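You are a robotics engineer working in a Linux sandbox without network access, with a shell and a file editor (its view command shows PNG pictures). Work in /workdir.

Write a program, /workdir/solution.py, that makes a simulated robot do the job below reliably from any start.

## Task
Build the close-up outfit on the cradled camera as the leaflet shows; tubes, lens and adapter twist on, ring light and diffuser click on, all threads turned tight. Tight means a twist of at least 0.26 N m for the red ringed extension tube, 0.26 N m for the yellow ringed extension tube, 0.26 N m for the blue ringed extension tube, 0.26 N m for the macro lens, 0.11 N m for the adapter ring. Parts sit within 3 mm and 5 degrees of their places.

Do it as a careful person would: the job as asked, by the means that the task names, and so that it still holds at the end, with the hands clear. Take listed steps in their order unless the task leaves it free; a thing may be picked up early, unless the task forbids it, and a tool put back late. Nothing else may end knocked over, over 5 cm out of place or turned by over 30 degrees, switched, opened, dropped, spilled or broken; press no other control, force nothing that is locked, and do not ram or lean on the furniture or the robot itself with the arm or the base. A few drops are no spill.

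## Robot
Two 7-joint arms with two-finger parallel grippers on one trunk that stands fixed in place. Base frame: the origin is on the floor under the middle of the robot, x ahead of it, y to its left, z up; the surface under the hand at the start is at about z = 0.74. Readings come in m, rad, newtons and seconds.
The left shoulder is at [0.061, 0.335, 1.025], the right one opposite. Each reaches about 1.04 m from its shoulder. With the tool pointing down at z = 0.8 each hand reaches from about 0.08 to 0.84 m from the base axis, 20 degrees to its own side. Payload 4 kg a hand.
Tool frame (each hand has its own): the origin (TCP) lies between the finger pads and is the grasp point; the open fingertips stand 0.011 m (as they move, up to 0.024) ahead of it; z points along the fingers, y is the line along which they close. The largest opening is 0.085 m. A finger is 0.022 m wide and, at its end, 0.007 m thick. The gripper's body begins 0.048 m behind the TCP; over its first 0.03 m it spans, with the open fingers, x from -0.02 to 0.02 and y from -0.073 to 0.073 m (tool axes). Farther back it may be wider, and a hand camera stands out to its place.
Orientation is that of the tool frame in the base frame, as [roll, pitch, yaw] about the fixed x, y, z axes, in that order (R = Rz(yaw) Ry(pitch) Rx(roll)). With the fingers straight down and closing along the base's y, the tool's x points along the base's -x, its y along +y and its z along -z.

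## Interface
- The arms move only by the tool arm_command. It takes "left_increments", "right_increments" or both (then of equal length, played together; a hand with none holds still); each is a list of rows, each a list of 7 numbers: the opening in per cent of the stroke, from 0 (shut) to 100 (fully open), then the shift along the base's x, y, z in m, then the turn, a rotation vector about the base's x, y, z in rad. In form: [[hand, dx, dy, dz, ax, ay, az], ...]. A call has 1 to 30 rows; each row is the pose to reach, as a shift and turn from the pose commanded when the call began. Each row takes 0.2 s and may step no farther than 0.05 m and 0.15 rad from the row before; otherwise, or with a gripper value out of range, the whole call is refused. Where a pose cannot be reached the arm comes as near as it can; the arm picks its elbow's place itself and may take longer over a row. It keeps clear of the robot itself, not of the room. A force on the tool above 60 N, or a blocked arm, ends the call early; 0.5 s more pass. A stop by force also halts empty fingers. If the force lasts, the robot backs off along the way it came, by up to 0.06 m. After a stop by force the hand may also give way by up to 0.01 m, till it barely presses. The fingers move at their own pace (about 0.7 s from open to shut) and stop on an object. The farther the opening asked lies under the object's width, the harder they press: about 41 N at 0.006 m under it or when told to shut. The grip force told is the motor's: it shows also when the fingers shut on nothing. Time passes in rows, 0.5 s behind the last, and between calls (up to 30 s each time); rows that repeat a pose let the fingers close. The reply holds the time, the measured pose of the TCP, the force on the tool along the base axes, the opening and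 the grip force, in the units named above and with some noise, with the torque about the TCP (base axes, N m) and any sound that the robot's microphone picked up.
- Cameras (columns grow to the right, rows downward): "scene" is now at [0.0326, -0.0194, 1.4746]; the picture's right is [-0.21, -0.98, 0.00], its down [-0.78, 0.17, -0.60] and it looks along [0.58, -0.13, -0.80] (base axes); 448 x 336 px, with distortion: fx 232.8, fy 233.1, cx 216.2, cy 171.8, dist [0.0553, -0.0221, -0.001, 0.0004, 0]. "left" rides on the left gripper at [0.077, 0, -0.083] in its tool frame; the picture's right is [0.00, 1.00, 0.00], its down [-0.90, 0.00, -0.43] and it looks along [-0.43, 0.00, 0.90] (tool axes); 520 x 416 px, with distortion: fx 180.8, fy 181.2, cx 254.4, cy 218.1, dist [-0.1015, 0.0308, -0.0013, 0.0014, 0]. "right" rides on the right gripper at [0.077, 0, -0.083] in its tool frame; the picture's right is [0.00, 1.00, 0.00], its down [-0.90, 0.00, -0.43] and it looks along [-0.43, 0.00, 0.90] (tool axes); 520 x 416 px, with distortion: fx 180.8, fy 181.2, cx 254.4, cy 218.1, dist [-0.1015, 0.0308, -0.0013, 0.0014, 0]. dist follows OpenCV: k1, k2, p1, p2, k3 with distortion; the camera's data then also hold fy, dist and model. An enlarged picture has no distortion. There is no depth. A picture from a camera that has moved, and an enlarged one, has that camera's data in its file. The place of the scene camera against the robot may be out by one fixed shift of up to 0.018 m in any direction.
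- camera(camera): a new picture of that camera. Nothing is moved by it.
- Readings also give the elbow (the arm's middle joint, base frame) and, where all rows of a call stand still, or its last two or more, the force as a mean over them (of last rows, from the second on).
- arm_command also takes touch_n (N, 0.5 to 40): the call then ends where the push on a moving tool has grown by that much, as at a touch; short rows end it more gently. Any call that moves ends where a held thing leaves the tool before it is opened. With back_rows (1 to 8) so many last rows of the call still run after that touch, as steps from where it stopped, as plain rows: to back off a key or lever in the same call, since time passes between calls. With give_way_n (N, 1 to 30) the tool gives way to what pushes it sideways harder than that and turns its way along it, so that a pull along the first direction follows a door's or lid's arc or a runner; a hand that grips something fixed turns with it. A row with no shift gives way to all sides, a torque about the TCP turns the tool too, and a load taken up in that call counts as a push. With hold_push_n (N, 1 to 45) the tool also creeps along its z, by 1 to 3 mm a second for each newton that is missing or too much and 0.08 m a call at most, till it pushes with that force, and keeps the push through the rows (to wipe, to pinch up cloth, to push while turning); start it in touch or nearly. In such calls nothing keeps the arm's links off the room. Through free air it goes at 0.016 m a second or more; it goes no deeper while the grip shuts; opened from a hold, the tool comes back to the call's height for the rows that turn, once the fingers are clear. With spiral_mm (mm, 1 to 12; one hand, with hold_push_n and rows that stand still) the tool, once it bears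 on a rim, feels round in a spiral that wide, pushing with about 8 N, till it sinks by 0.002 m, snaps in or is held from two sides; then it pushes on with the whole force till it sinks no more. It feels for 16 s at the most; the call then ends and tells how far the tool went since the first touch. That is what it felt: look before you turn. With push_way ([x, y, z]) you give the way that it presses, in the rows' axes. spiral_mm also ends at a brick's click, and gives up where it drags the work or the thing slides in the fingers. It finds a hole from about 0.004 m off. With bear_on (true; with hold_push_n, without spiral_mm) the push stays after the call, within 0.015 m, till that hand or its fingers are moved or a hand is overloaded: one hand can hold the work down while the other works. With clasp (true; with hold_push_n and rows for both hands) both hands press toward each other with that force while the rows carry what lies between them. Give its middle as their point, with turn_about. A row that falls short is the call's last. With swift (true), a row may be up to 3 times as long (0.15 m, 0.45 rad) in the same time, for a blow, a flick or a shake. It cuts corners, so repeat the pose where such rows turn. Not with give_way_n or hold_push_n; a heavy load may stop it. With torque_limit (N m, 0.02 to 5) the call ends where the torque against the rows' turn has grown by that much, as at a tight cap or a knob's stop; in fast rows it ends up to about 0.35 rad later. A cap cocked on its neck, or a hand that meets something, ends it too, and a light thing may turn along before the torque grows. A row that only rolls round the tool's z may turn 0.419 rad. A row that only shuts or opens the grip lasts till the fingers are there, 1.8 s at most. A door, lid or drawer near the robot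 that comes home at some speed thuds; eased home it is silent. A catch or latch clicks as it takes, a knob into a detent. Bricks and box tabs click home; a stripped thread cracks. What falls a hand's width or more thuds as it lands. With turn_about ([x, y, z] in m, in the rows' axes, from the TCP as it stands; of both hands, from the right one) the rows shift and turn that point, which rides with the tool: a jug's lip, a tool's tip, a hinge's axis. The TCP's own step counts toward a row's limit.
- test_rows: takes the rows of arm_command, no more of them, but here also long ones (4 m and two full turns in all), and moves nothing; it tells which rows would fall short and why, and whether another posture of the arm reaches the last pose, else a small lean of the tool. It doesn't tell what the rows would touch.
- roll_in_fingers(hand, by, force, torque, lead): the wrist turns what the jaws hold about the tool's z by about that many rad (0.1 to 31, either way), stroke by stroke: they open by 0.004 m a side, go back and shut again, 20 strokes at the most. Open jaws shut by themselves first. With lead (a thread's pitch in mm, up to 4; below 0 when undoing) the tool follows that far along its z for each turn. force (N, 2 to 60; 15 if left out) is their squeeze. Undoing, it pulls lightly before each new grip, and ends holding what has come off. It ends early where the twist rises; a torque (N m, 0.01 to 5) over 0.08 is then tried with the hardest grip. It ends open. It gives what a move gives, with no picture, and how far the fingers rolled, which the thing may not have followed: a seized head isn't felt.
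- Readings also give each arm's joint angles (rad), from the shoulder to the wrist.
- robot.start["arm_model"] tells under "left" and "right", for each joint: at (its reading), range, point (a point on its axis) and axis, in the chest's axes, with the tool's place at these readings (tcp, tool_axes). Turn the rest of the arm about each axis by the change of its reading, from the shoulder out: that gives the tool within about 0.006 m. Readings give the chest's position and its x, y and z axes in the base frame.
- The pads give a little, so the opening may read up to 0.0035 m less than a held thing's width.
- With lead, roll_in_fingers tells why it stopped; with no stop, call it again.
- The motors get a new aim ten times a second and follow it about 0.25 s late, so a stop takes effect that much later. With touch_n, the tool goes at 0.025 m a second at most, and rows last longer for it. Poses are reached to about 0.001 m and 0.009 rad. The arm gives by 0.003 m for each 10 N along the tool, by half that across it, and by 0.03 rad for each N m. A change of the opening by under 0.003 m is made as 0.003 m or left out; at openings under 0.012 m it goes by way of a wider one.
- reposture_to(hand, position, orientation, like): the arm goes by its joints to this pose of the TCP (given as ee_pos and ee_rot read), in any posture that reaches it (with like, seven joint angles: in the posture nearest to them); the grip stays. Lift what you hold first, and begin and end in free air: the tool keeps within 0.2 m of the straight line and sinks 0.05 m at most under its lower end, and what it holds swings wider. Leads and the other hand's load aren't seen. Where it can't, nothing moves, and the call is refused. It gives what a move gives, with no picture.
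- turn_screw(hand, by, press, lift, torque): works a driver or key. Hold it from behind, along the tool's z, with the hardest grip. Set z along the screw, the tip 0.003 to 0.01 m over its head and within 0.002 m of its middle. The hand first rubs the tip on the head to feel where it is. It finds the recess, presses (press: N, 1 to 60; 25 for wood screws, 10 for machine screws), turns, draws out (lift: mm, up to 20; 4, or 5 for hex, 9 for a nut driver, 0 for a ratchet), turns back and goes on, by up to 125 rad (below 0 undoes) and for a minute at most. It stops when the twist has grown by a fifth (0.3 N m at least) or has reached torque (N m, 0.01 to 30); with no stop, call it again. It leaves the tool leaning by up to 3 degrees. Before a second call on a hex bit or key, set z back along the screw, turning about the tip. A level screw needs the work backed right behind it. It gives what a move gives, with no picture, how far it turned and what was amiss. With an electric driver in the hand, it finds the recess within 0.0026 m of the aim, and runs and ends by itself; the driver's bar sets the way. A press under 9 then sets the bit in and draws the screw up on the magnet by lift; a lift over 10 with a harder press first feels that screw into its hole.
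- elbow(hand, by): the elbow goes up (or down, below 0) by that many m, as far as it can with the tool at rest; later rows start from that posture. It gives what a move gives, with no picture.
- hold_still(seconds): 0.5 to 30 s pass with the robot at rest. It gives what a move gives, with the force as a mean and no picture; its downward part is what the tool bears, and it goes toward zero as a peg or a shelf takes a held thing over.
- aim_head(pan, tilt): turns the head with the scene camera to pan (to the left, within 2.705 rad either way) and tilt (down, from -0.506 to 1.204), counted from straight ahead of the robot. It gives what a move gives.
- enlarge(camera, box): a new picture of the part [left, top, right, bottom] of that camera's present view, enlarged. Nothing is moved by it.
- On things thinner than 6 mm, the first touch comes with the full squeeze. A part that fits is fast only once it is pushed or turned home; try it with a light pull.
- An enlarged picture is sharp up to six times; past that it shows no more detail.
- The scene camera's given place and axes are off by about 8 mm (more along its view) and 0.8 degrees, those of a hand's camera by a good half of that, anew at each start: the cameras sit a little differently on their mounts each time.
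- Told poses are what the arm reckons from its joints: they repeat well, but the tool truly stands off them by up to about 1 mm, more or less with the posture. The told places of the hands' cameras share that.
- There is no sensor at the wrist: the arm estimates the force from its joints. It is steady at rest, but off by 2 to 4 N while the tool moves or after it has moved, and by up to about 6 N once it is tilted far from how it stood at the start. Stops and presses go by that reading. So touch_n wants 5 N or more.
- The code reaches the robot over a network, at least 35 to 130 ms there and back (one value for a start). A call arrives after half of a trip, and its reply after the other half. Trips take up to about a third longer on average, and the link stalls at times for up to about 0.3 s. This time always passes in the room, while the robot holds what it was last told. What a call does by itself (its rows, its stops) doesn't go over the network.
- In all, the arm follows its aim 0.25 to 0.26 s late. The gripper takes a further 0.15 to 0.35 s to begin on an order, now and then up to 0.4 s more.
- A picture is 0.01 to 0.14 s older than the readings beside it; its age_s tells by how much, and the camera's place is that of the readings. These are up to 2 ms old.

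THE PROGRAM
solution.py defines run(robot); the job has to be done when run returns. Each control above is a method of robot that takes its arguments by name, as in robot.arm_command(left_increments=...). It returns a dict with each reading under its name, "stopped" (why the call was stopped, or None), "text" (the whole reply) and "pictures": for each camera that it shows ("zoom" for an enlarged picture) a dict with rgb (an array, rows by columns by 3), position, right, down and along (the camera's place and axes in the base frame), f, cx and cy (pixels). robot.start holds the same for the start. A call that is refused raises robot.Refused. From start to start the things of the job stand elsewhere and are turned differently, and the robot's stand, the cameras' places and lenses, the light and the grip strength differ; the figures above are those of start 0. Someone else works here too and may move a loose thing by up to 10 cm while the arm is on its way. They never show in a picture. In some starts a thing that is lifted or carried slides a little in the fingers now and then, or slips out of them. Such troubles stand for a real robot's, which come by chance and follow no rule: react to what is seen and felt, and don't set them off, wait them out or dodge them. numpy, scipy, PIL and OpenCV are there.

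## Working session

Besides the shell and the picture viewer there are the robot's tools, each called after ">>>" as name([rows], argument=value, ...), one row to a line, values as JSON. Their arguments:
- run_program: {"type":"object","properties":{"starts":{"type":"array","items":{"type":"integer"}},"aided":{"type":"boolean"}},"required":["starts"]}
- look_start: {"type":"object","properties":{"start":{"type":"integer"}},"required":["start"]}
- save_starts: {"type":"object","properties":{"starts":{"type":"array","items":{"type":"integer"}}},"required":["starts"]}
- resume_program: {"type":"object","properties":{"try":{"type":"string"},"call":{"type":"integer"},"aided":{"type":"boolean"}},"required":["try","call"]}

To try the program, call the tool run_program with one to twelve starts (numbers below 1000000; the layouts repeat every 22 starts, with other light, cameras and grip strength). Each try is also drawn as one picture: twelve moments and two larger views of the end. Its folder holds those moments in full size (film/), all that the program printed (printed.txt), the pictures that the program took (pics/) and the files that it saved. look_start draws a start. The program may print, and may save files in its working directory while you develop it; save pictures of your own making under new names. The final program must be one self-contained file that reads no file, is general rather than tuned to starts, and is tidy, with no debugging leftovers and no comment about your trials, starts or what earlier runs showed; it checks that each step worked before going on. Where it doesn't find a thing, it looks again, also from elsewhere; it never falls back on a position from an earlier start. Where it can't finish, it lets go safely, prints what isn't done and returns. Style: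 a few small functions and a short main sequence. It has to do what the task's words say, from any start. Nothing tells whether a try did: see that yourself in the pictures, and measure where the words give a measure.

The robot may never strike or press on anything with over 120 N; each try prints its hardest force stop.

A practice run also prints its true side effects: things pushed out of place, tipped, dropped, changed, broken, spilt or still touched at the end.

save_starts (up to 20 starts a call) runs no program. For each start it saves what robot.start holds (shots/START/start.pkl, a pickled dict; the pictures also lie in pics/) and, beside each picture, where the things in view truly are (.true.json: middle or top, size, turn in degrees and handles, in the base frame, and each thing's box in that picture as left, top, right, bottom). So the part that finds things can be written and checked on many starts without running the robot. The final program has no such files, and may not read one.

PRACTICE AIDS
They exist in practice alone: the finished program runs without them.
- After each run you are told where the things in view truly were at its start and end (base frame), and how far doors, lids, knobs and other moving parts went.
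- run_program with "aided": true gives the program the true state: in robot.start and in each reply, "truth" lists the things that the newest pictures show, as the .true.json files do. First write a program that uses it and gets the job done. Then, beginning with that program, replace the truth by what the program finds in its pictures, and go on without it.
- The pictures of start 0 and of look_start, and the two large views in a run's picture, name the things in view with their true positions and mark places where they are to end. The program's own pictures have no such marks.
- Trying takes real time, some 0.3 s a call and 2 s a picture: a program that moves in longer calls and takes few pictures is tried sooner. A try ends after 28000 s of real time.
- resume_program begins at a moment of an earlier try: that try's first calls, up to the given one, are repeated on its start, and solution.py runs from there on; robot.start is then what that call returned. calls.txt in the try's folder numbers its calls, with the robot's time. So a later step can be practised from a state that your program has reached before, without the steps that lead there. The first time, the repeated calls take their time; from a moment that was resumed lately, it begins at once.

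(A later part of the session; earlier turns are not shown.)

>>> run_program(starts=[0], aided=true)

```text
start 0: the program ran to its end; ended at 7 s after 15 calls; force stops 0; side effects: none; picture: runs/004_start0/film.png
truly, at the start (base frame, m): red ringed extension tube middle [0.48, 0.113, 0.765], turned 39.0 degrees; yellow ringed extension tube middle [0.618, 0.034, 0.76], turned -62.0 degrees; blue ringed extension tube middle [0.634, -0.054, 0.757], turned -79.0 degrees; macro lens middle [0.452, 0.019, 0.778], turned -100.0 degrees; adapter ring middle [0.645, -0.14, 0.758], turned -90.0 degrees; ring light middle [0.664, -0.334, 0.755], turned 107.0 degrees; diffuser ring middle [0.727, -0.18, 0.756], turned -90.0 degrees; cradled camera body middle [0.547, -0.115, 0.774], turned -90.0 degrees; close-up work board middle [0.615, -0.115, 0.755], turned -90.0 degrees; blue plug middle [0.499, 0.36, 0.746], turned -90.0 degrees; red plug middle [0.499, 0.4, 0.746], turned -90.0 degrees; blue lead middle [0.67, 0.36, 0.743]
truly, at the end (base frame, m): red ringed extension tube middle [0.48, 0.113, 0.765], turned 39.0 degrees; yellow ringed extension tube middle [0.618, 0.034, 0.76], turned -62.0 degrees; blue ringed extension tube middle [0.634, -0.054, 0.757], turned -79.0 degrees; macro lens middle [0.452, 0.019, 0.778], turned -100.0 degrees; adapter ring middle [0.645, -0.14, 0.758], turned -90.0 degrees; ring light middle [0.664, -0.334, 0.755], turned 107.0 degrees; diffuser ring middle [0.727, -0.18, 0.756], turned -90.0 degrees; close-up work board middle [0.615, -0.115, 0.755], turned -90.0 degrees; cradled camera body middle [0.547, -0.115, 0.774], turned -90.0 degrees; close-up leaflet middle [0.894, -0.094, 0.873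], turned -89.0 degrees; blue plug middle [0.499, 0.36, 0.746], turned -90.0 degrees; red plug middle [0.499, 0.4, 0.746], turned -90.0 degrees; blue lead middle [0.67, 0.36, 0.743]
t: 3.0
left_ee_pos: [0.4447, 0.1161, 1.0439]
left_ee_rot: [-3.142, 0.0, 3.141]
left_force: [-0.6, -0.2, 0.1]
left_moment: [0.04, -0.14, 0.02]
left_width: 0.0852
left_finger_force: 0.2
left_joint angles: [0.129, 0.377, -0.55, 1.457, 0.197, 1.361, 2.454]
left_elbow: [0.211, 0.3171, 1.4172]
right_ee_pos: [0.5495, -0.1153, 0.881]
right_ee_rot: [3.141, 0.002, 3.141]
right_force: [-0.2, -1.7, -1.6]
right_moment: [-0.01, -0.09, -0.13]
right_width: 0.0852
right_finger_force: 0.1
right_joint angles: [-0.059, 0.876, -0.923, 1.408, 0.716, 1.206, 2.201]
right_elbow: [0.3791, -0.357, 1.2979]
right joints allow a turn about the tool's z of: [6.283, -1.047]
chest position: [0.0001, 0.0001, 1.0249]
chest axes: [[1.0, 0.0, 0.0], [0.0, 1.0, 0.0], [0.0, 0.0, 1.0]]
head pan, tilt: [-0.215, 0.932] []
t: 4.4
left_ee_pos: [0.4446, 0.1161, 1.044]
left_ee_rot: [-3.142, 0.0, 3.141]
left_force: [-0.6, -0.5, -0.1]
left_moment: [0.06, -0.17, 0.01]
left_width: 0.0852
left_finger_force: 0.0
left_joint angles: [0.129, 0.375, -0.55, 1.459, 0.197, 1.361, 2.454]
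left_elbow: [0.211, 0.3171, 1.4172]
right_ee_pos: [0.6502, -0.1148, 0.8795]
right_ee_rot: [3.14, -0.003, -3.14]
right_force: [-1.0, 0.0, 0.0]
right_moment: [-0.04, -0.17, -0.13]
right_width: 0.0852
right_finger_force: 0.0
right_joint angles: [0.035, 1.049, -0.871, 0.962, 0.735, 1.4, 2.419]
right_elbow: [0.4218, -0.325, 1.2391]
right joints allow a turn about the tool's z of: [6.109, -0.698]
chest position: [0.0001, 0.0001, 1.0249]
chest axes: [[1.0, 0.0, 0.0], [0.0, 1.0, 0.0], [0.0, 0.0, 1.0]]
head pan, tilt: [-0.215, 0.932] []
t: 6.8
left_ee_pos: [0.4447, 0.1161, 1.044]
left_ee_rot: [-3.142, 0.0, 3.141]
left_force: [-1.8, -0.6, 0.0]
left_moment: [0.09, -0.25, 0.02]
left_width: 0.0852
left_finger_force: 0.0
left_joint angles: [0.129, 0.377, -0.55, 1.459, 0.197, 1.361, 2.454]
left_elbow: [0.211, 0.3171, 1.4172]
right_ee_pos: [0.6504, -0.1154, 0.9498]
right_ee_rot: [3.141, 0.597, -3.14]
right_force: [-0.6, 2.5, -1.3]
right_moment: [-0.49, -0.22, -0.35]
right_width: 0.0852
right_finger_force: 0.1
right_joint angles: [0.017, 0.649, -0.73, 1.642, 1.175, 0.764, 1.805]
right_elbow: [0.3112, -0.3331, 1.3619]
right joints allow a turn about the tool's z of: [6.283, -1.222]
chest position: [0.0001, 0.0001, 1.0249]
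chest axes: [[1.0, 0.0, 0.0], [0.0, 1.0, 0.0], [0.0, 0.0, 1.0]]
head pan, tilt: [-0.215, 0.932] []
```

```bash
cd /workdir; ls -R runs/004_start0; cat runs/004_start0/calls.txt; cat runs/004_start0/pics/001*.json; python3 -c "
from PIL import Image
import glob
for f in sorted(glob.glob('runs/004_start0/pics/*.png')): print(f, Image.open(f).size)"
```

```text
runs/004_start0:
calls.txt
film
film.png
pics
printed.txt
solution.py

runs/004_start0/film:
00_0s.png
01_0s.png
02_0s.png
03_7s.png
04_7s.png
05_7s.png
06_7s.png
07_7s.png
08_7s.png
09_7s.png
10_7s.png
11_7s.png

runs/004_start0/pics:
000_left.json
000_left.png
000_right.json
000_right.png
000_scene.json
000_scene.png
001_zoom.json
001_zoom.png
002_zoom.json
002_zoom.png
003_zoom.json
003_zoom.png
004_zoom.json
004_zoom.png
005_zoom.json
005_zoom.png
006_zoom.json
006_zoom.png
007_zoom.json
007_zoom.png
009_right.json
009_right.png
010_zoom.json
010_zoom.png
012_right.json
012_right.png
013_zoom.json
013_zoom.png
016_right.json
016_right.png
1 0.1 s enlarge
2 0.1 s enlarge
3 0.2 s enlarge
4 0.3 s enlarge
5 0.4 s enlarge
6 0.4 s enlarge
7 0.5 s enlarge
8 3.0 s arm_command
9 3.1 s camera
10 3.2 s enlarge
11 4.4 s arm_command
12 4.4 s camera
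13 4.5 s enlarge
14 6.8 s arm_command
15 6.9 s camera
{"position": [0.0326, -0.0193, 1.4746], "right": [-0.2136, -0.9769, 0.0], "down": [-0.784, 0.1714, -0.5966], "along": [0.5828, -0.1275, -0.8025], "f": 749.9, "cx": 307.2, "cy": 401.7, "age_s": 0.027}runs/004_start0/pics/000_left.png (520, 416)
runs/004_start0/pics/000_right.png (520, 416)
runs/004_start0/pics/000_scene.png (448, 336)
runs/004_start0/pics/001_zoom.png (448, 333)
runs/004_start0/pics/002_zoom.png (448, 333)
runs/004_start0/pics/003_zoom.png (448, 333)
runs/004_start0/pics/004_zoom.png (448, 333)
runs/004_start0/pics/005_zoom.png (448, 333)
runs/004_start0/pics/006_zoom.png (448, 333)
runs/004_start0/pics/007_zoom.png (520, 417)
runs/004_start0/pics/009_right.png (520, 416)
runs/004_start0/pics/010_zoom.png (520, 417)
runs/004_start0/pics/012_right.png (520, 416)
runs/004_start0/pics/013_zoom.png (520, 417)
runs/004_start0/pics/016_right.png (520, 416)
```

View /workdir/runs/004_start0/film.png

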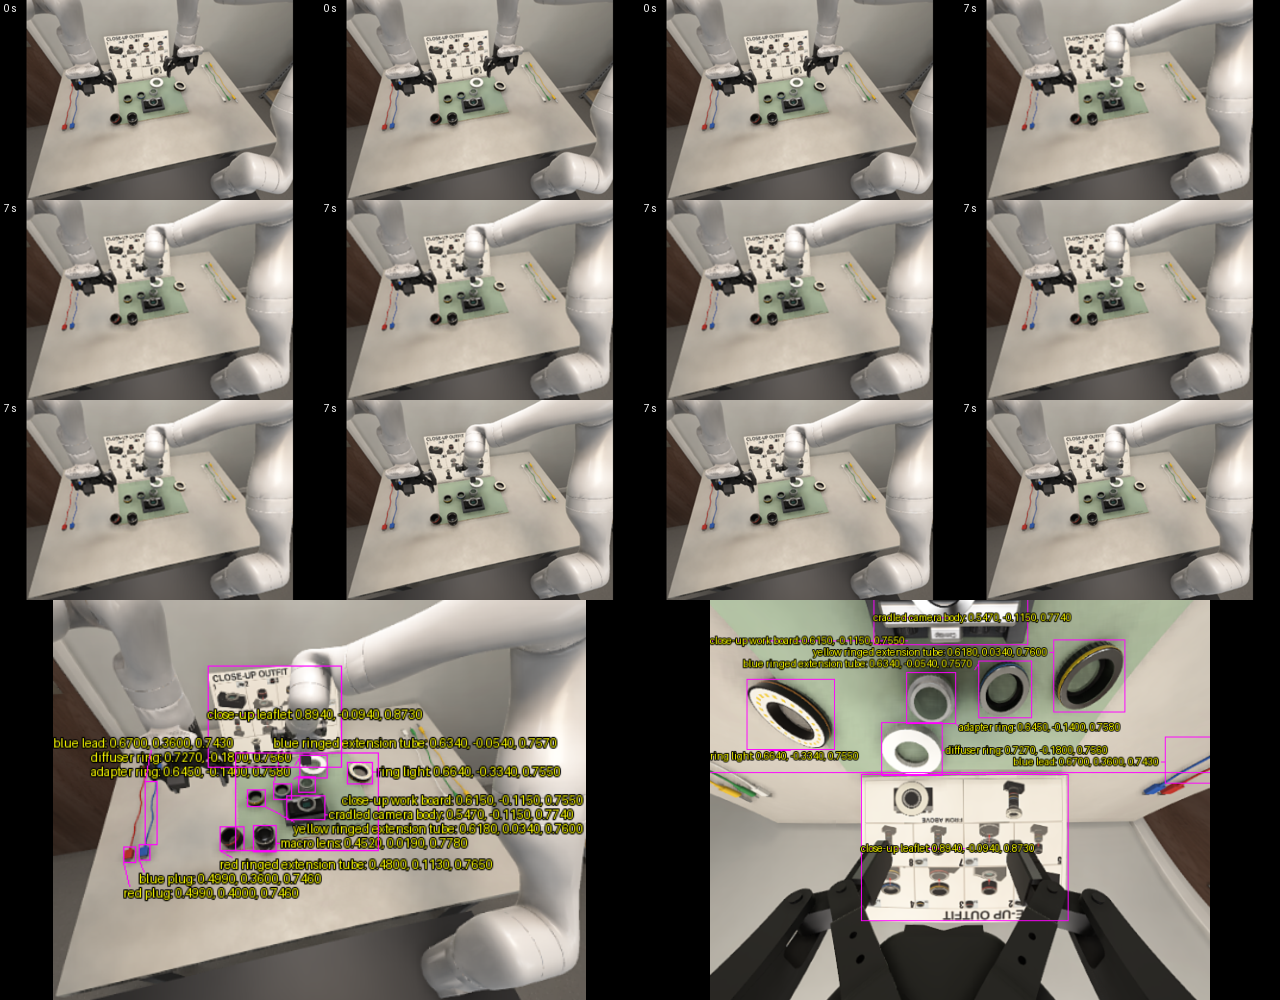

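```bash
cd /workdir; cat > mont.py <<'E'
import sys
from PIL import Image
def mont(files,out,cols=2,scale=1.0):
    ims=[Image.open(f).convert('RGB') if isinstance(f,str) else Image.fromarray(f) for f in files]
    ims=[i.resize((int(i.width*scale),int(i.height*scale)),Image.LANCZOS) for i in ims]
    w=max(i.width for i in ims);h=max(i.height for i in ims)
    rows=(len(ims)+cols-1)//cols
    M=Image.new('RGB',(w*cols,h*rows))
    for k,i in enumerate(ims): M.paste(i,((k%cols)*w,(k//cols)*h))
    M.save(out)
if __name__=='__main__':
    mont(sys.argv[4:],sys.argv[1],int(sys.argv[2]),float(sys.argv[3]))
E
P=runs/004_start0/pics; python3 mont.py pics/a.png 2 1.5 $P/002_zoom.png $P/003_zoom.png $P/004_zoom.png $P/005_zoom.png;  python3 mont.py pics/b.png 2 1.3 $P/006_zoom.png $P/007_zoom.png $P/009_right.png $P/010_zoom.png $P/012_right.png $P/013_zoom.png
```

```text
(no output)
```

View /workdir/pics/a.png

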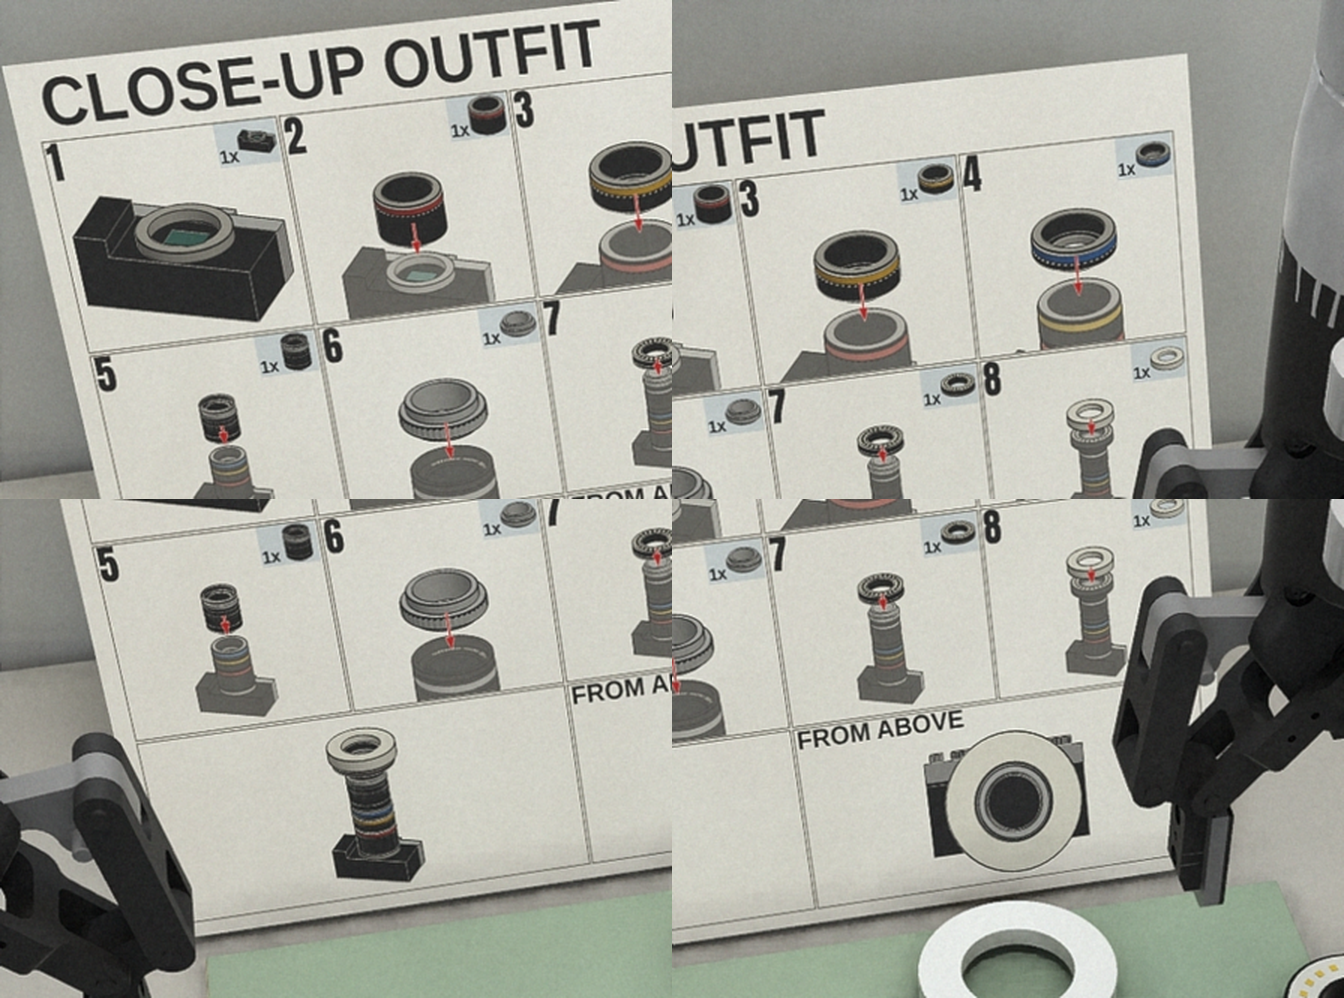

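View /workdir/pics/b.png

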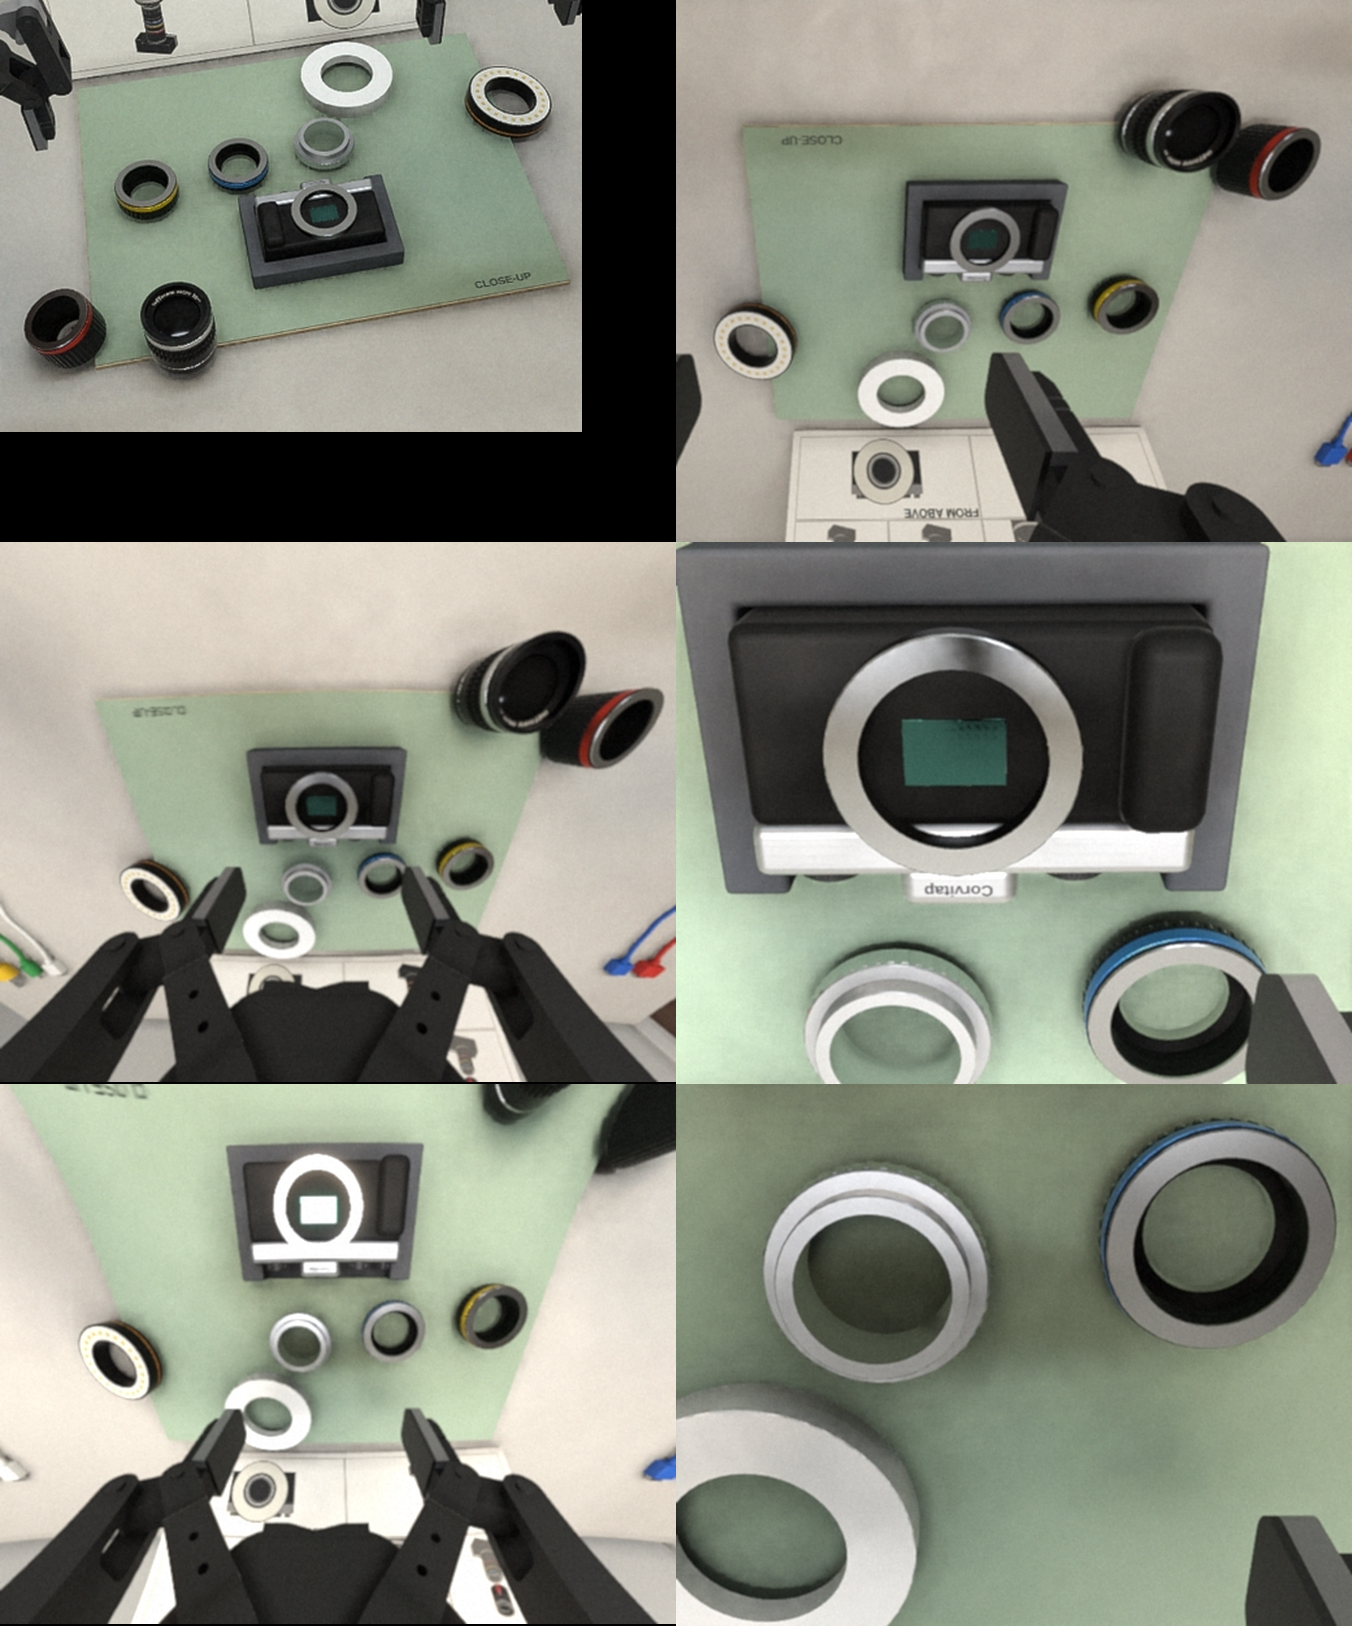

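```bash
cd /workdir; python3 mont.py pics/a.png 4 0.9 $(for s in 0 1 2 3 4 5 6 7 8 9 10 11 12 13 14 15; do echo shots/$s/pics/000_scene.png; done); python3 mont.py pics/b.png 4 0.75 $(for s in 8 9 10 11 12 13 14 15 16 17 18 19 20 21 22 23; do echo shots/$s/pics/000_right.png; done)
```

```text
(no output)
```

View /workdir/pics/a.png

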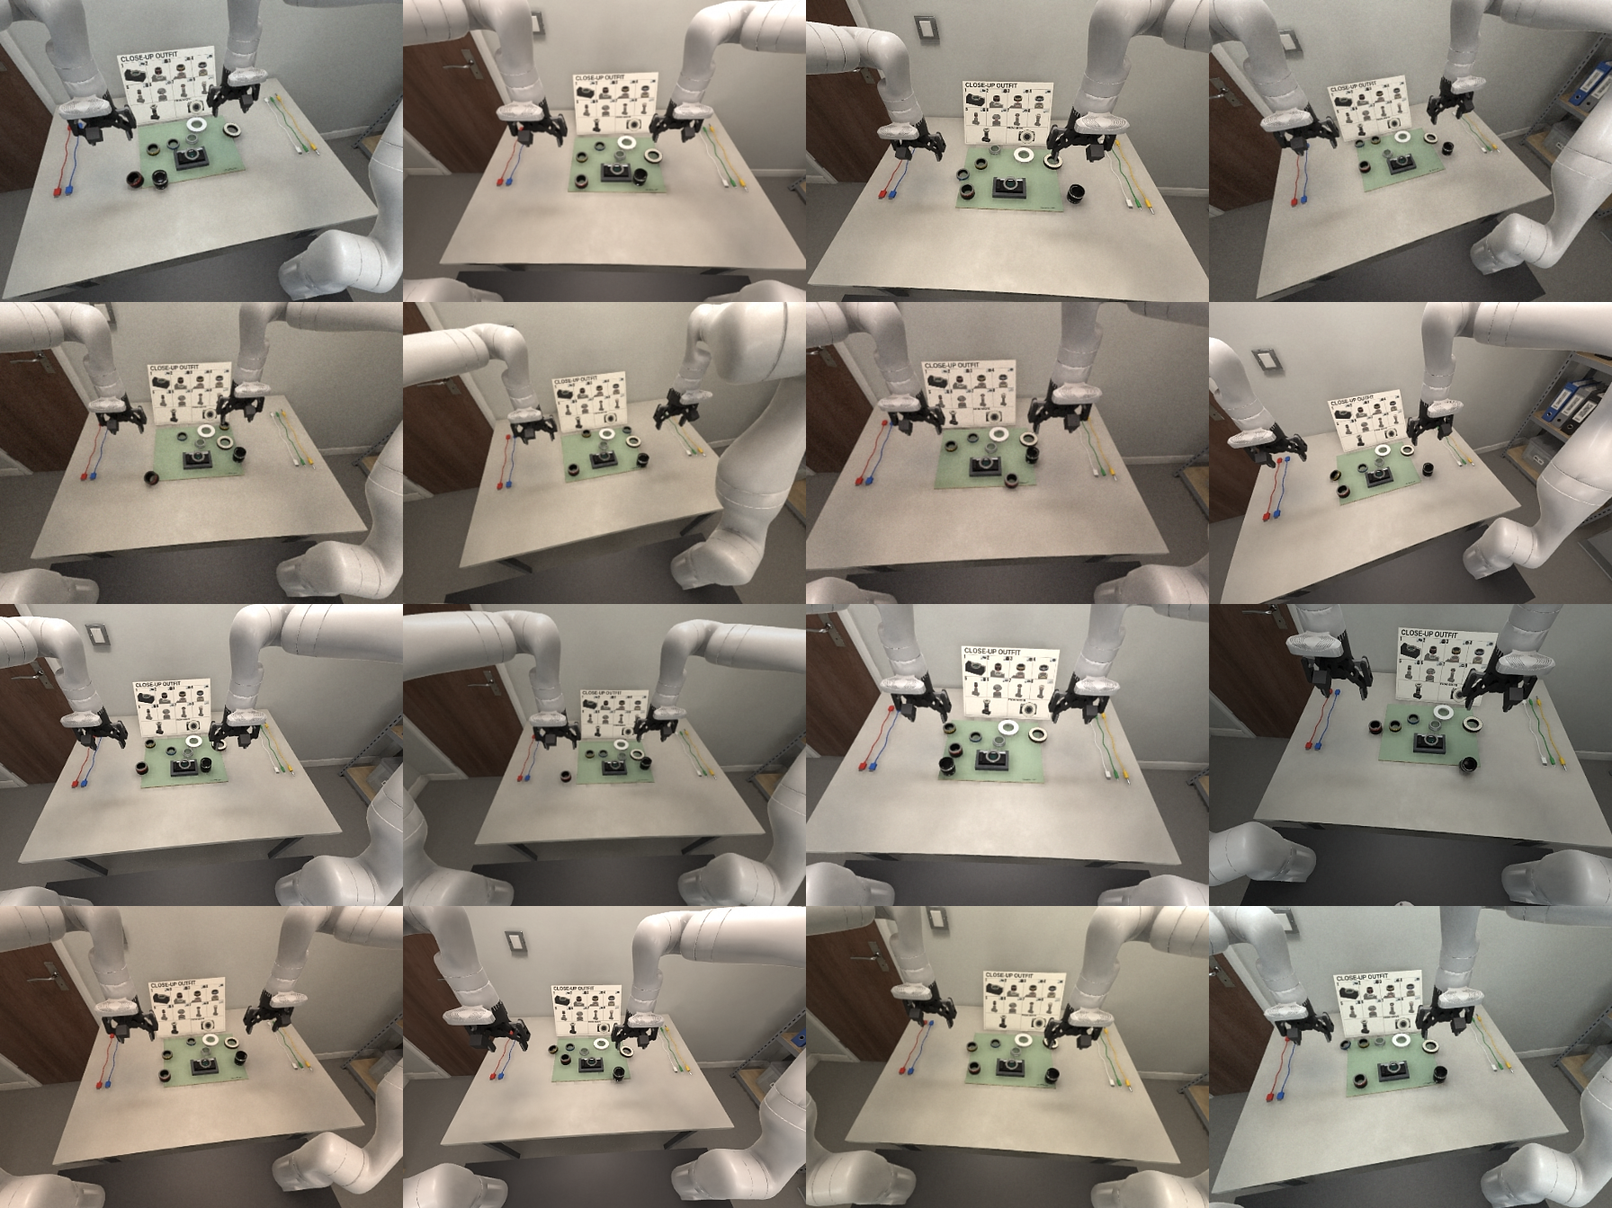

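View /workdir/pics/b.png

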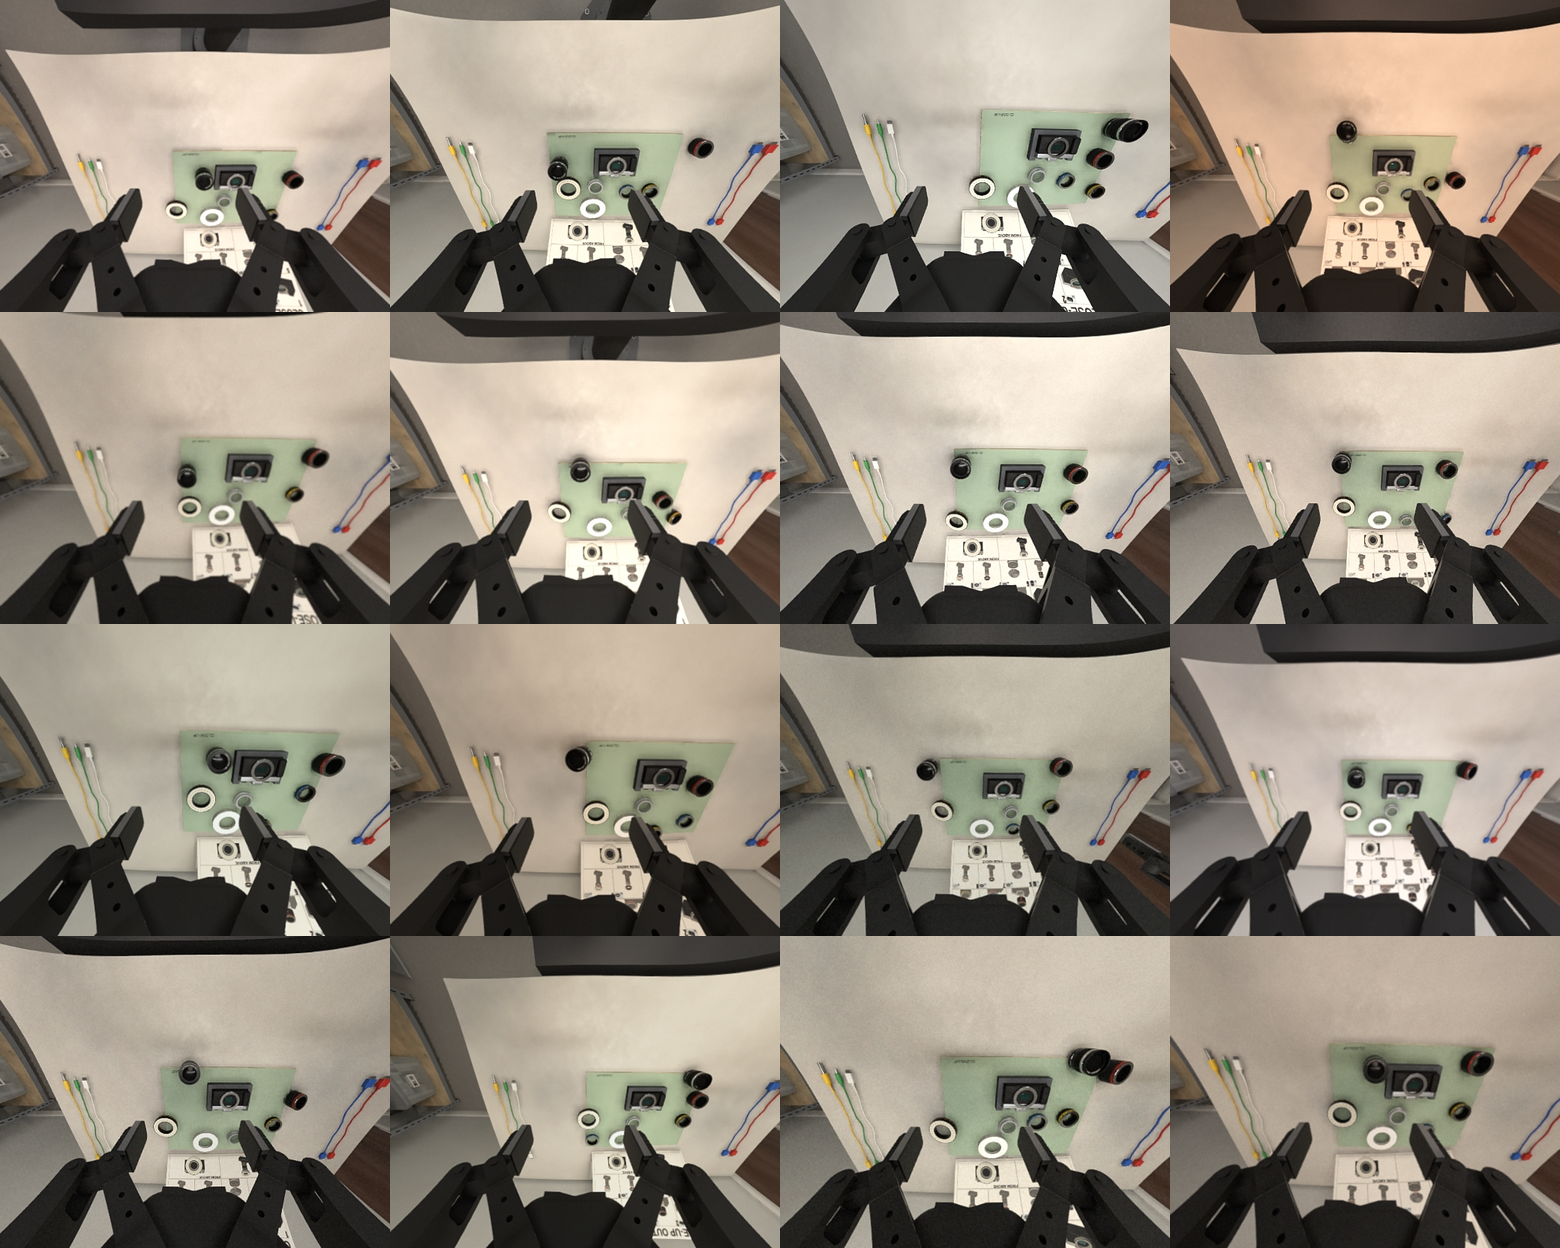

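```bash
cd /workdir; mkdir -p dev; cat > dev/base.py <<'E'
import numpy as np, pickle, os
from scipy.spatial.transform import Rotation as Rot
DOWN=Rot.from_euler('xyz',[np.pi,0,np.pi])
def yawR(a): return Rot.from_rotvec([0,0,a])*DOWN
np.set_printoptions(precision=4,suppress=True,linewidth=160)
LOG=[]
class Arm:
    def __init__(s,robot,h):
        s.robot=robot; s.h=h; s.r=robot.start; s.op=min(100,s.r[h+'_width']/0.085*100); s.sync()
    @property
    def p(s): return np.array(s.r[s.h+'_ee_pos'])
    @property
    def R(s): return Rot.from_euler('xyz',s.r[s.h+'_ee_rot'])
    def sync(s): s.cp,s.cR=s.p,s.R
    def show(s,tag=''):
        r=s.r;h=s.h
        extra=[l for l in r['text'].split('\n') if not l.startswith(('left_','right_','chest','head pan','t:','left joints','right joints'))]
        print(f"[{tag}] t={r['t']} p={s.p} err_mm={(s.p-s.cp)*1000} rot={(s.R*DOWN.inv()).as_rotvec()} F={r[h+'_force']} M={r[h+'_moment']} w={r[h+'_width']} ff={r[h+'_finger_force']} j7={r[h+'_joint angles'][6]} stop={r['stopped']} {extra}")
    def move(s,p=None,R=None,op=None,step=0.04,astep=0.14,hold=0,tag='move',**kw):
        p=s.cp if p is None else np.array(p,float); R=s.cR if R is None else R
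        if op is not None: s.op=op
        d=p-s.cp; w=(R*s.cR.inv()).as_rotvec()
        n=int(max(1,np.ceil(np.linalg.norm(d)/step),np.ceil(np.linalg.norm(w)/astep)))
        n=min(n,30-hold)
        rows=[[s.op,*(d*k/n),*(w*k/n)] for k in range(1,n+1)]
        rows+=[rows[-1]]*hold
        s.r=s.robot.arm_command(**{s.h+'_increments':[[float(x) for x in r] for r in rows]},**kw)
        s.cp,s.cR=p,R
        s.show(tag)
        if s.r['stopped'] or kw: s.sync()
        return s.r
    def call(s,name,**kw):
        s.r=getattr(s.robot,name)(**kw); s.show(name); s.sync(); return s.r
    def zoom(s,pt,rad,tag=''):
        R=s.R.as_matrix(); c=s.p+R@[0.077,0,-0.083]
        ax=np.array([[0,1,0],[-0.9033,0,-0.4292],[-0.4292,0,0.9033]])@R.T
        q=ax@(np.array(pt)-c); u=254.4+180.8*q[0]/q[2]; v=218.1+180.8*q[1]/q[2]
        hh=max(36,180.8*rad/q[2]); 
        r=s.robot.enlarge(camera=s.h,box=[float(u-hh*1.25),float(v-hh),float(u+hh*1.25),float(v+hh)])
        LOG.append(dict(tag=tag,hand=s.h,pic=r['pictures']['zoom'],p=s.p,R=R,truth=r.get('truth'),keys=list(r)))
        return r
def truth(r): 
    T=r['truth']
    if isinstance(T,dict): T=T['things']
    return {t['name'].split()[0]:t for t in T}
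def dump(): pickle.dump(LOG,open('log.pkl','wb'))
E
cat > dev/e1.py <<'E'
def run(robot):
    print(robot.start['truth'])
    T=truth(robot.start)
    A=Arm(robot,'right'); L=Arm(robot,'left')
    L.move([0.40,0.35,1.05],DOWN)
    m=np.array(T['cradled']['centre'])+[0.005,-0.005,0.022]
    for yaw,h in [(0,0.08),(0,0.04),(1.0,0.04),(2.0,0.04),(3.0,0.04),(3.0,0.1),(2.0,0.1),(1.0,0.1),(0,0.14)]:
        A.move(m+[0,0,h],yawR(-yaw)); A.zoom(m,0.05,'mount')
    for ax in ([0.5,0,0],[-0.5,0,0],[0,0.6,0],[0,-0.4,0]):
        R=Rot.from_rotvec(ax)*DOWN
        A.move(m-R.apply([0,0,0.09]),R); A.zoom(m,0.05,'mount')
    A.move(m+[0,0,0.1],DOWN)
    for n in ['red','yellow','blue','diffuser','adapter','ring','macro']:
        c=np.array(T[n]['centre']); rad=T[n]['size'][0]/2+0.018
        for ax,d in (([0,0,0],0.10),([0,0.43,0],0.10),([0,-0.5,0],0.13)):
            R=Rot.from_rotvec(ax)*DOWN
            A.move(c-R.apply([0,0,d]),R); A.zoom(c,rad,n)
    dump()
E
cat dev/base.py dev/e1.py > solution.py
```

```text
(no output)
```

>>> run_program(starts=[1], aided=true)

```text
start 1: the program crashed; ended at 32 s after 30 calls; force stops 0; side effects: none; picture: runs/005_start1/film.png
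truly, at the start (base frame, m): red ringed extension tube middle [0.487, 0.086, 0.768], turned -69.0 degrees; yellow ringed extension tube middle [0.629, 0.095, 0.76], turned 28.0 degrees; blue ringed extension tube middle [0.705, 0.008, 0.757], turned -153.0 degrees; macro lens middle [0.503, -0.165, 0.778], turned 86.0 degrees; adapter ring middle [0.645, -0.09, 0.758], turned -90.0 degrees; ring light middle [0.641, -0.25, 0.756], turned -23.0 degrees; diffuser ring middle [0.727, -0.13, 0.756], turned -90.0 degrees; cradled camera body middle [0.547, -0.065, 0.774], turned -90.0 degrees; close-up work board middle [0.615, -0.065, 0.755], turned -90.0 degrees; white plug middle [0.5, -0.53, 0.745], turned -90.0 degrees; blue plug middle [0.499, 0.41, 0.746], turned -90.0 degrees; red plug middle [0.499, 0.45, 0.746], turned -90.0 degrees; green plug middle [0.497, -0.564, 0.746], turned -90.0 degrees; white lead middle [0.67, -0.53, 0.743]
truly, at the end (base frame, m): red ringed extension tube middle [0.487, 0.086, 0.768], turned -69.0 degrees; yellow ringed extension tube middle [0.629, 0.095, 0.76], turned 28.0 degrees; blue ringed extension tube middle [0.705, 0.008, 0.757], turned -153.0 degrees; macro lens middle [0.503, -0.165, 0.778], turned 86.0 degrees; adapter ring middle [0.645, -0.09, 0.758], turned -90.0 degrees; ring light middle [0.641, -0.25, 0.756], turned -23.0 degrees; diffuser ring middle [0.727, -0.13, 0.756], turned -90.0 degrees; blue plug middle [0.499, 0.41, 0.746], turned -90.0 degrees; red plug middle [0.499, 0.45, 0.746], turned -90.0 degrees; cradled camera body middle [0.547, -0.065, 0.774], turned -90.0 degrees; blue lead middle [0.67, 0.41, 0.743]; close-up work board middle [0.615, -0.065, 0.755], turned -90.0 degrees; red lead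 middle [0.67, 0.45, 0.743]; blue plug middle [0.84, 0.41, 0.746], turned -90.0 degrees
1 p=[ 0.5517 -0.0705  0.8964] err_mm=[-0.3 -0.5  0.4] rot=[ 0.0056 -0.0019 -1.0016] F=[0.3, 0.0, -0.1] M=[-0.08, -0.09, 0.06] w=0.0851 ff=0.0 j7=1.395 stop=None []
[move] t=19.4 p=[ 0.552  -0.0705  0.936 ] err_mm=[ 0.  -0.5  0. ] rot=[ 0.0046 -0.002  -0.0004] F=[-0.4, 1.3, 0.0] M=[-0.26, -0.06, 0.13] w=0.0851 ff=0.1 j7=2.299 stop=None []
[move] t=21.1 p=[ 0.5517 -0.1135  0.8757] err_mm=[-0.3    -0.3517  0.7176] rot=[ 0.4976 -0.0016  0.0021] F=[0.2, 0.5, 0.2] M=[0.05, 0.02, 0.06] w=0.0851 ff=0.1 j7=2.62 stop=None []
[move] t=23.5 p=[ 0.5519 -0.0264  0.8753] err_mm=[-0.1     0.4517  0.3176] rot=[-0.4956  0.0021  0.0001] F=[-2.7, 0.2, 1.0] M=[-0.07, -0.45, 0.29] w=0.0851 ff=0.1 j7=2.208 stop=None []
[move] t=26.0 p=[ 0.5836 -0.057   0.8712] err_mm=[-19.2178  13.       0.9198] rot=[-0.169   0.3961 -0.0008] F=[-1.4, -0.3, 0.5] M=[-0.03, -0.36, 0.17] w=0.0851 ff=0.2 j7=2.66 stop=None ['right hand out of reach, approached as far as the arm can: row 5 (row 5: joint 6 at its end (1 is at the shoulder); short by 0.012 m and 0.14 rad)']
[move] t=28.8 p=[ 0.4979 -0.0566  0.8805] err_mm=[-19.0523  13.4      1.6045] rot=[-0.1462 -0.5962 -0.0825] F=[-1.0, 1.0, 1.1] M=[0.1, 0.01, 0.04] w=0.0851 ff=0.0 j7=1.716 stop=None []
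[move] t=30.2 p=[ 0.5328 -0.0573  0.8965] err_mm=[-19.2  12.7   0.5] rot=[-0.163  -0.2012 -0.0458] F=[-0.1, 2.0, 0.2] M=[-0.16, -0.15, 0.03] w=0.0851 ff=0.0 j7=2.279 stop=None []
[move] t=32.2 p=[0.5066 0.2001 0.8725] err_mm=[   7.6 -249.9   26.5] rot=[-0.1613 -0.2031 -0.0478] F=[-0.5, 2.5, 0.9] M=[-0.26, -0.06, 0.05] w=0.0851 ff=0.1 j7=2.096 stop=None ['right hand out of reach, approached as far as the arm can: row 7 (row 7: the arm would meet the other arm; short by 0.003 m and 0.0 rad)']
Traceback (most recent call last):
  File "solution.py", line 63, in run
    A.move(c-R.apply([0,0,d]),R); A.zoom(c,rad,n)
                                  ~~~~~~^^^^^^^^^
  File "solution.py", line 39, in zoom
    r=s.robot.enlarge(camera=s.h,box=[float(u-hh*1.25),float(v-hh),float(u+hh*1.25),float(v+hh)])
Refused: 594.8758770897117 is not a number from 0 to 520
```

```bash
cd /workdir; cat runs/005_start1/printed.txt | head -12 | cut -c1-1500; python3 - <<'E'
s=open('dev/base.py').read()
s=s.replace("if s.r['stopped'] or kw: s.sync()","if s.r['stopped'] or kw or 'out of reach' in s.r['text']: s.sync()")
s=s.replace("box=[float(u-hh*1.25),float(v-hh),float(u+hh*1.25),float(v+hh)]","box=[float(max(0,u-hh*1.25)),float(max(0,v-hh)),float(min(520,u+hh*1.25)),float(min(416,v+hh))]")
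open('dev/base.py','w').write(s)
s=open('dev/e1.py').read()
s=s.replace("[0.40,0.35,1.05]","[0.25,0.6,1.05]").replace("[0,0.6,0],[0,-0.4,0]","[0,0.3,0],[0,-0.5,0]").replace("[0,0.43,0]","[0,0.25,0]").replace("    print(robot.start['truth'])\n","")
open('dev/e1.py','w').write(s)
E
cat dev/base.py dev/e1.py > solution.py
```

```text
[{'name': 'red ringed extension tube', 'centre': [0.487, 0.086, 0.768], 'size': [0.057, 0.054, 0.041], 'yaw': -69.0, 'tilt': 0, 'foot_top_z': [0.748, 0.789]}, {'name': 'yellow ringed extension tube', 'centre': [0.629, 0.095, 0.76], 'size': [0.057, 0.054, 0.025], 'yaw': 28.0, 'tilt': 0, 'foot_top_z': [0.748, 0.773]}, {'name': 'blue ringed extension tube', 'centre': [0.705, 0.008, 0.757], 'size': [0.057, 0.054, 0.018], 'yaw': -153.0, 'tilt': 0, 'foot_top_z': [0.748, 0.766]}, {'name': 'macro lens', 'centre': [0.503, -0.165, 0.778], 'size': [0.057, 0.057, 0.06], 'yaw': 86.0, 'tilt': 0, 'foot_top_z': [0.748, 0.808]}, {'name': 'adapter ring', 'centre': [0.645, -0.09, 0.758], 'size': [0.058, 0.055, 0.02], 'yaw': -90.0, 'tilt': 0, 'foot_top_z': [0.748, 0.768]}, {'name': 'ring light', 'centre': [0.641, -0.25, 0.756], 'size': [0.086, 0.086, 0.017], 'yaw': -23.0, 'tilt': 0, 'foot_top_z': [0.748, 0.765]}, {'name': 'diffuser ring', 'centre': [0.727, -0.13, 0.756], 'size': [0.094, 0.094, 0.017], 'yaw': -90.0, 'tilt': 0, 'foot_top_z': [0.748, 0.765]}, {'name': 'cradled camera body', 'centre': [0.547, -0.065, 0.774], 'size': [0.108, 0.074, 0.044], 'yaw': -90.0, 'tilt': 0, 'foot_top_z': [0.752, 0.796]}, {'name': 'close-up work board', 'centre': [0.615, -0.065, 0.755], 'size': [0.42, 0.33, 0.03], 'yaw': -90.0, 'tilt': 0, 'foot_top_z': [0.74, 0.77]}, {'name': 'white plug', 'centre': [0.5, -0.53, 0.745], 'size': [0.017, 0.011, 0.047], 'yaw': -90.0, 'tilt': 90, 'foot_top_z':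 [0.74, 0.751]}, {'nam
[move] t=1.8 p=[0.3998 0.3503 1.0505] err_mm=[-0.2  0.3  0.5] rot=[-0.0006  0.001  -0.0016] F=[-0.6, 0.3, 0.0] M=[-0.06, -0.15, 0.11] w=0.0851 ff=0.0 j7=3.058 stop=None []
[move] t=3.6 p=[ 0.5519 -0.0701  0.8753] err_mm=[-0.1 -0.1 -0.7] rot=[-0.0016  0.     -0.0006] F=[-1.7, 1.9, 1.1] M=[-0.31, -0.39, 0.09] w=0.0851 ff=0.0 j7=2.229 stop=None []
[move] t=4.5 p=[ 0.5519 -0.0696  0.8362] err_mm=[-0.1  0.4  0.2] rot=[ 0.0006 -0.002   0.0016] F=[0.2, 0.7, -0.5] M=[-0.11, 0.0, 0.12] w=0.0851 ff=0.0 j7=2.203 stop=None []
[move] t=6.8 p=[ 0.5518 -0.0697  0.836 ] err_mm=[-0.2  0.3 -0. ] rot=[-0.0033  0.0018 -1.0006] F=[0.0, 0.1, 0.6] M=[-0.1, -0.11, 0.21] w=0.0851 ff=0.0 j7=1.346 stop=None []
[move] t=9.1 p=[ 0.5517 -0.0699  0.8363] err_mm=[-0.3  0.1  0.3] rot=[-0.0043  0.0023 -2.0036] F=[-1.0, -0.3, 0.2] M=[0.05, -0.26, 0.03] w=0.0851 ff=0.0 j7=0.499 stop=None []
[move] t=11.3 p=[ 0.5517 -0.0696  0.8359] err_mm=[-0.3  0.4 -0.1] rot=[ 0.0026  0.0056 -2.9996] F=[-0.2, 1.0, 1.4] M=[-0.22, -0.03, -0.02] w=0.0851 ff=0.0 j7=-0.335 stop=None []
[move] t=12.6 p=[ 0.5518 -0.0699  0.8969] err_mm=[-0.2  0.1  0.9] rot=[ 0.0056  0.0058 -2.9986] F=[0.1, 0.3, 0.7] M=[-0.17, -0.13, 0.26] w=0.0851 ff=0.1 j7=-0.333 stop=None []
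[move] t=14.8 p=[ 0.552  -0.0702  0.8962] err_mm=[ 0.  -0.2  0.2] rot=[ 0.0043 -0.0023 -1.9986] F=[0.5, 0.3, -0.2] M=[0.03, -0.1, 0.08] w=0.0851 ff=0.0 j7=0.529 stop=None []
[move] t=17.1 p=[ 0.5517 -0.0705  0.8964] err_mm=[-0.3 -0.5  0.4] rot=[ 0.0056 -0.0019 -1.0016] F=[0.3, 0.0, -0.1] M=[-0.08, -0.09, 0.06] w=0.0851 ff=0.0 j7=1.395 stop=None []
[move] t=19.4 p=[ 0.552  -0.0705  0.936 ] err_mm=[ 0.  -0.5  0. ] rot=[ 0.0046 -0.002  -0.0004] F=[-0.4, 1.3, 0.0] M=[-0.26, -0.06, 0.13] w=0.0851 ff=0.1 j7=2.299 stop=None []
[move] t=21.1 p=[ 0.5517 -0.1135  0.8757] err_mm=[-0.3    -0.3517  0.7176] rot=[ 0.4976 -0.0016  0.0021] F=[0.2, 0.5, 0.2] M=[0.05, 0.02, 0.06] w=0.0851 ff=0.1 j7=2.62 stop=None []
```

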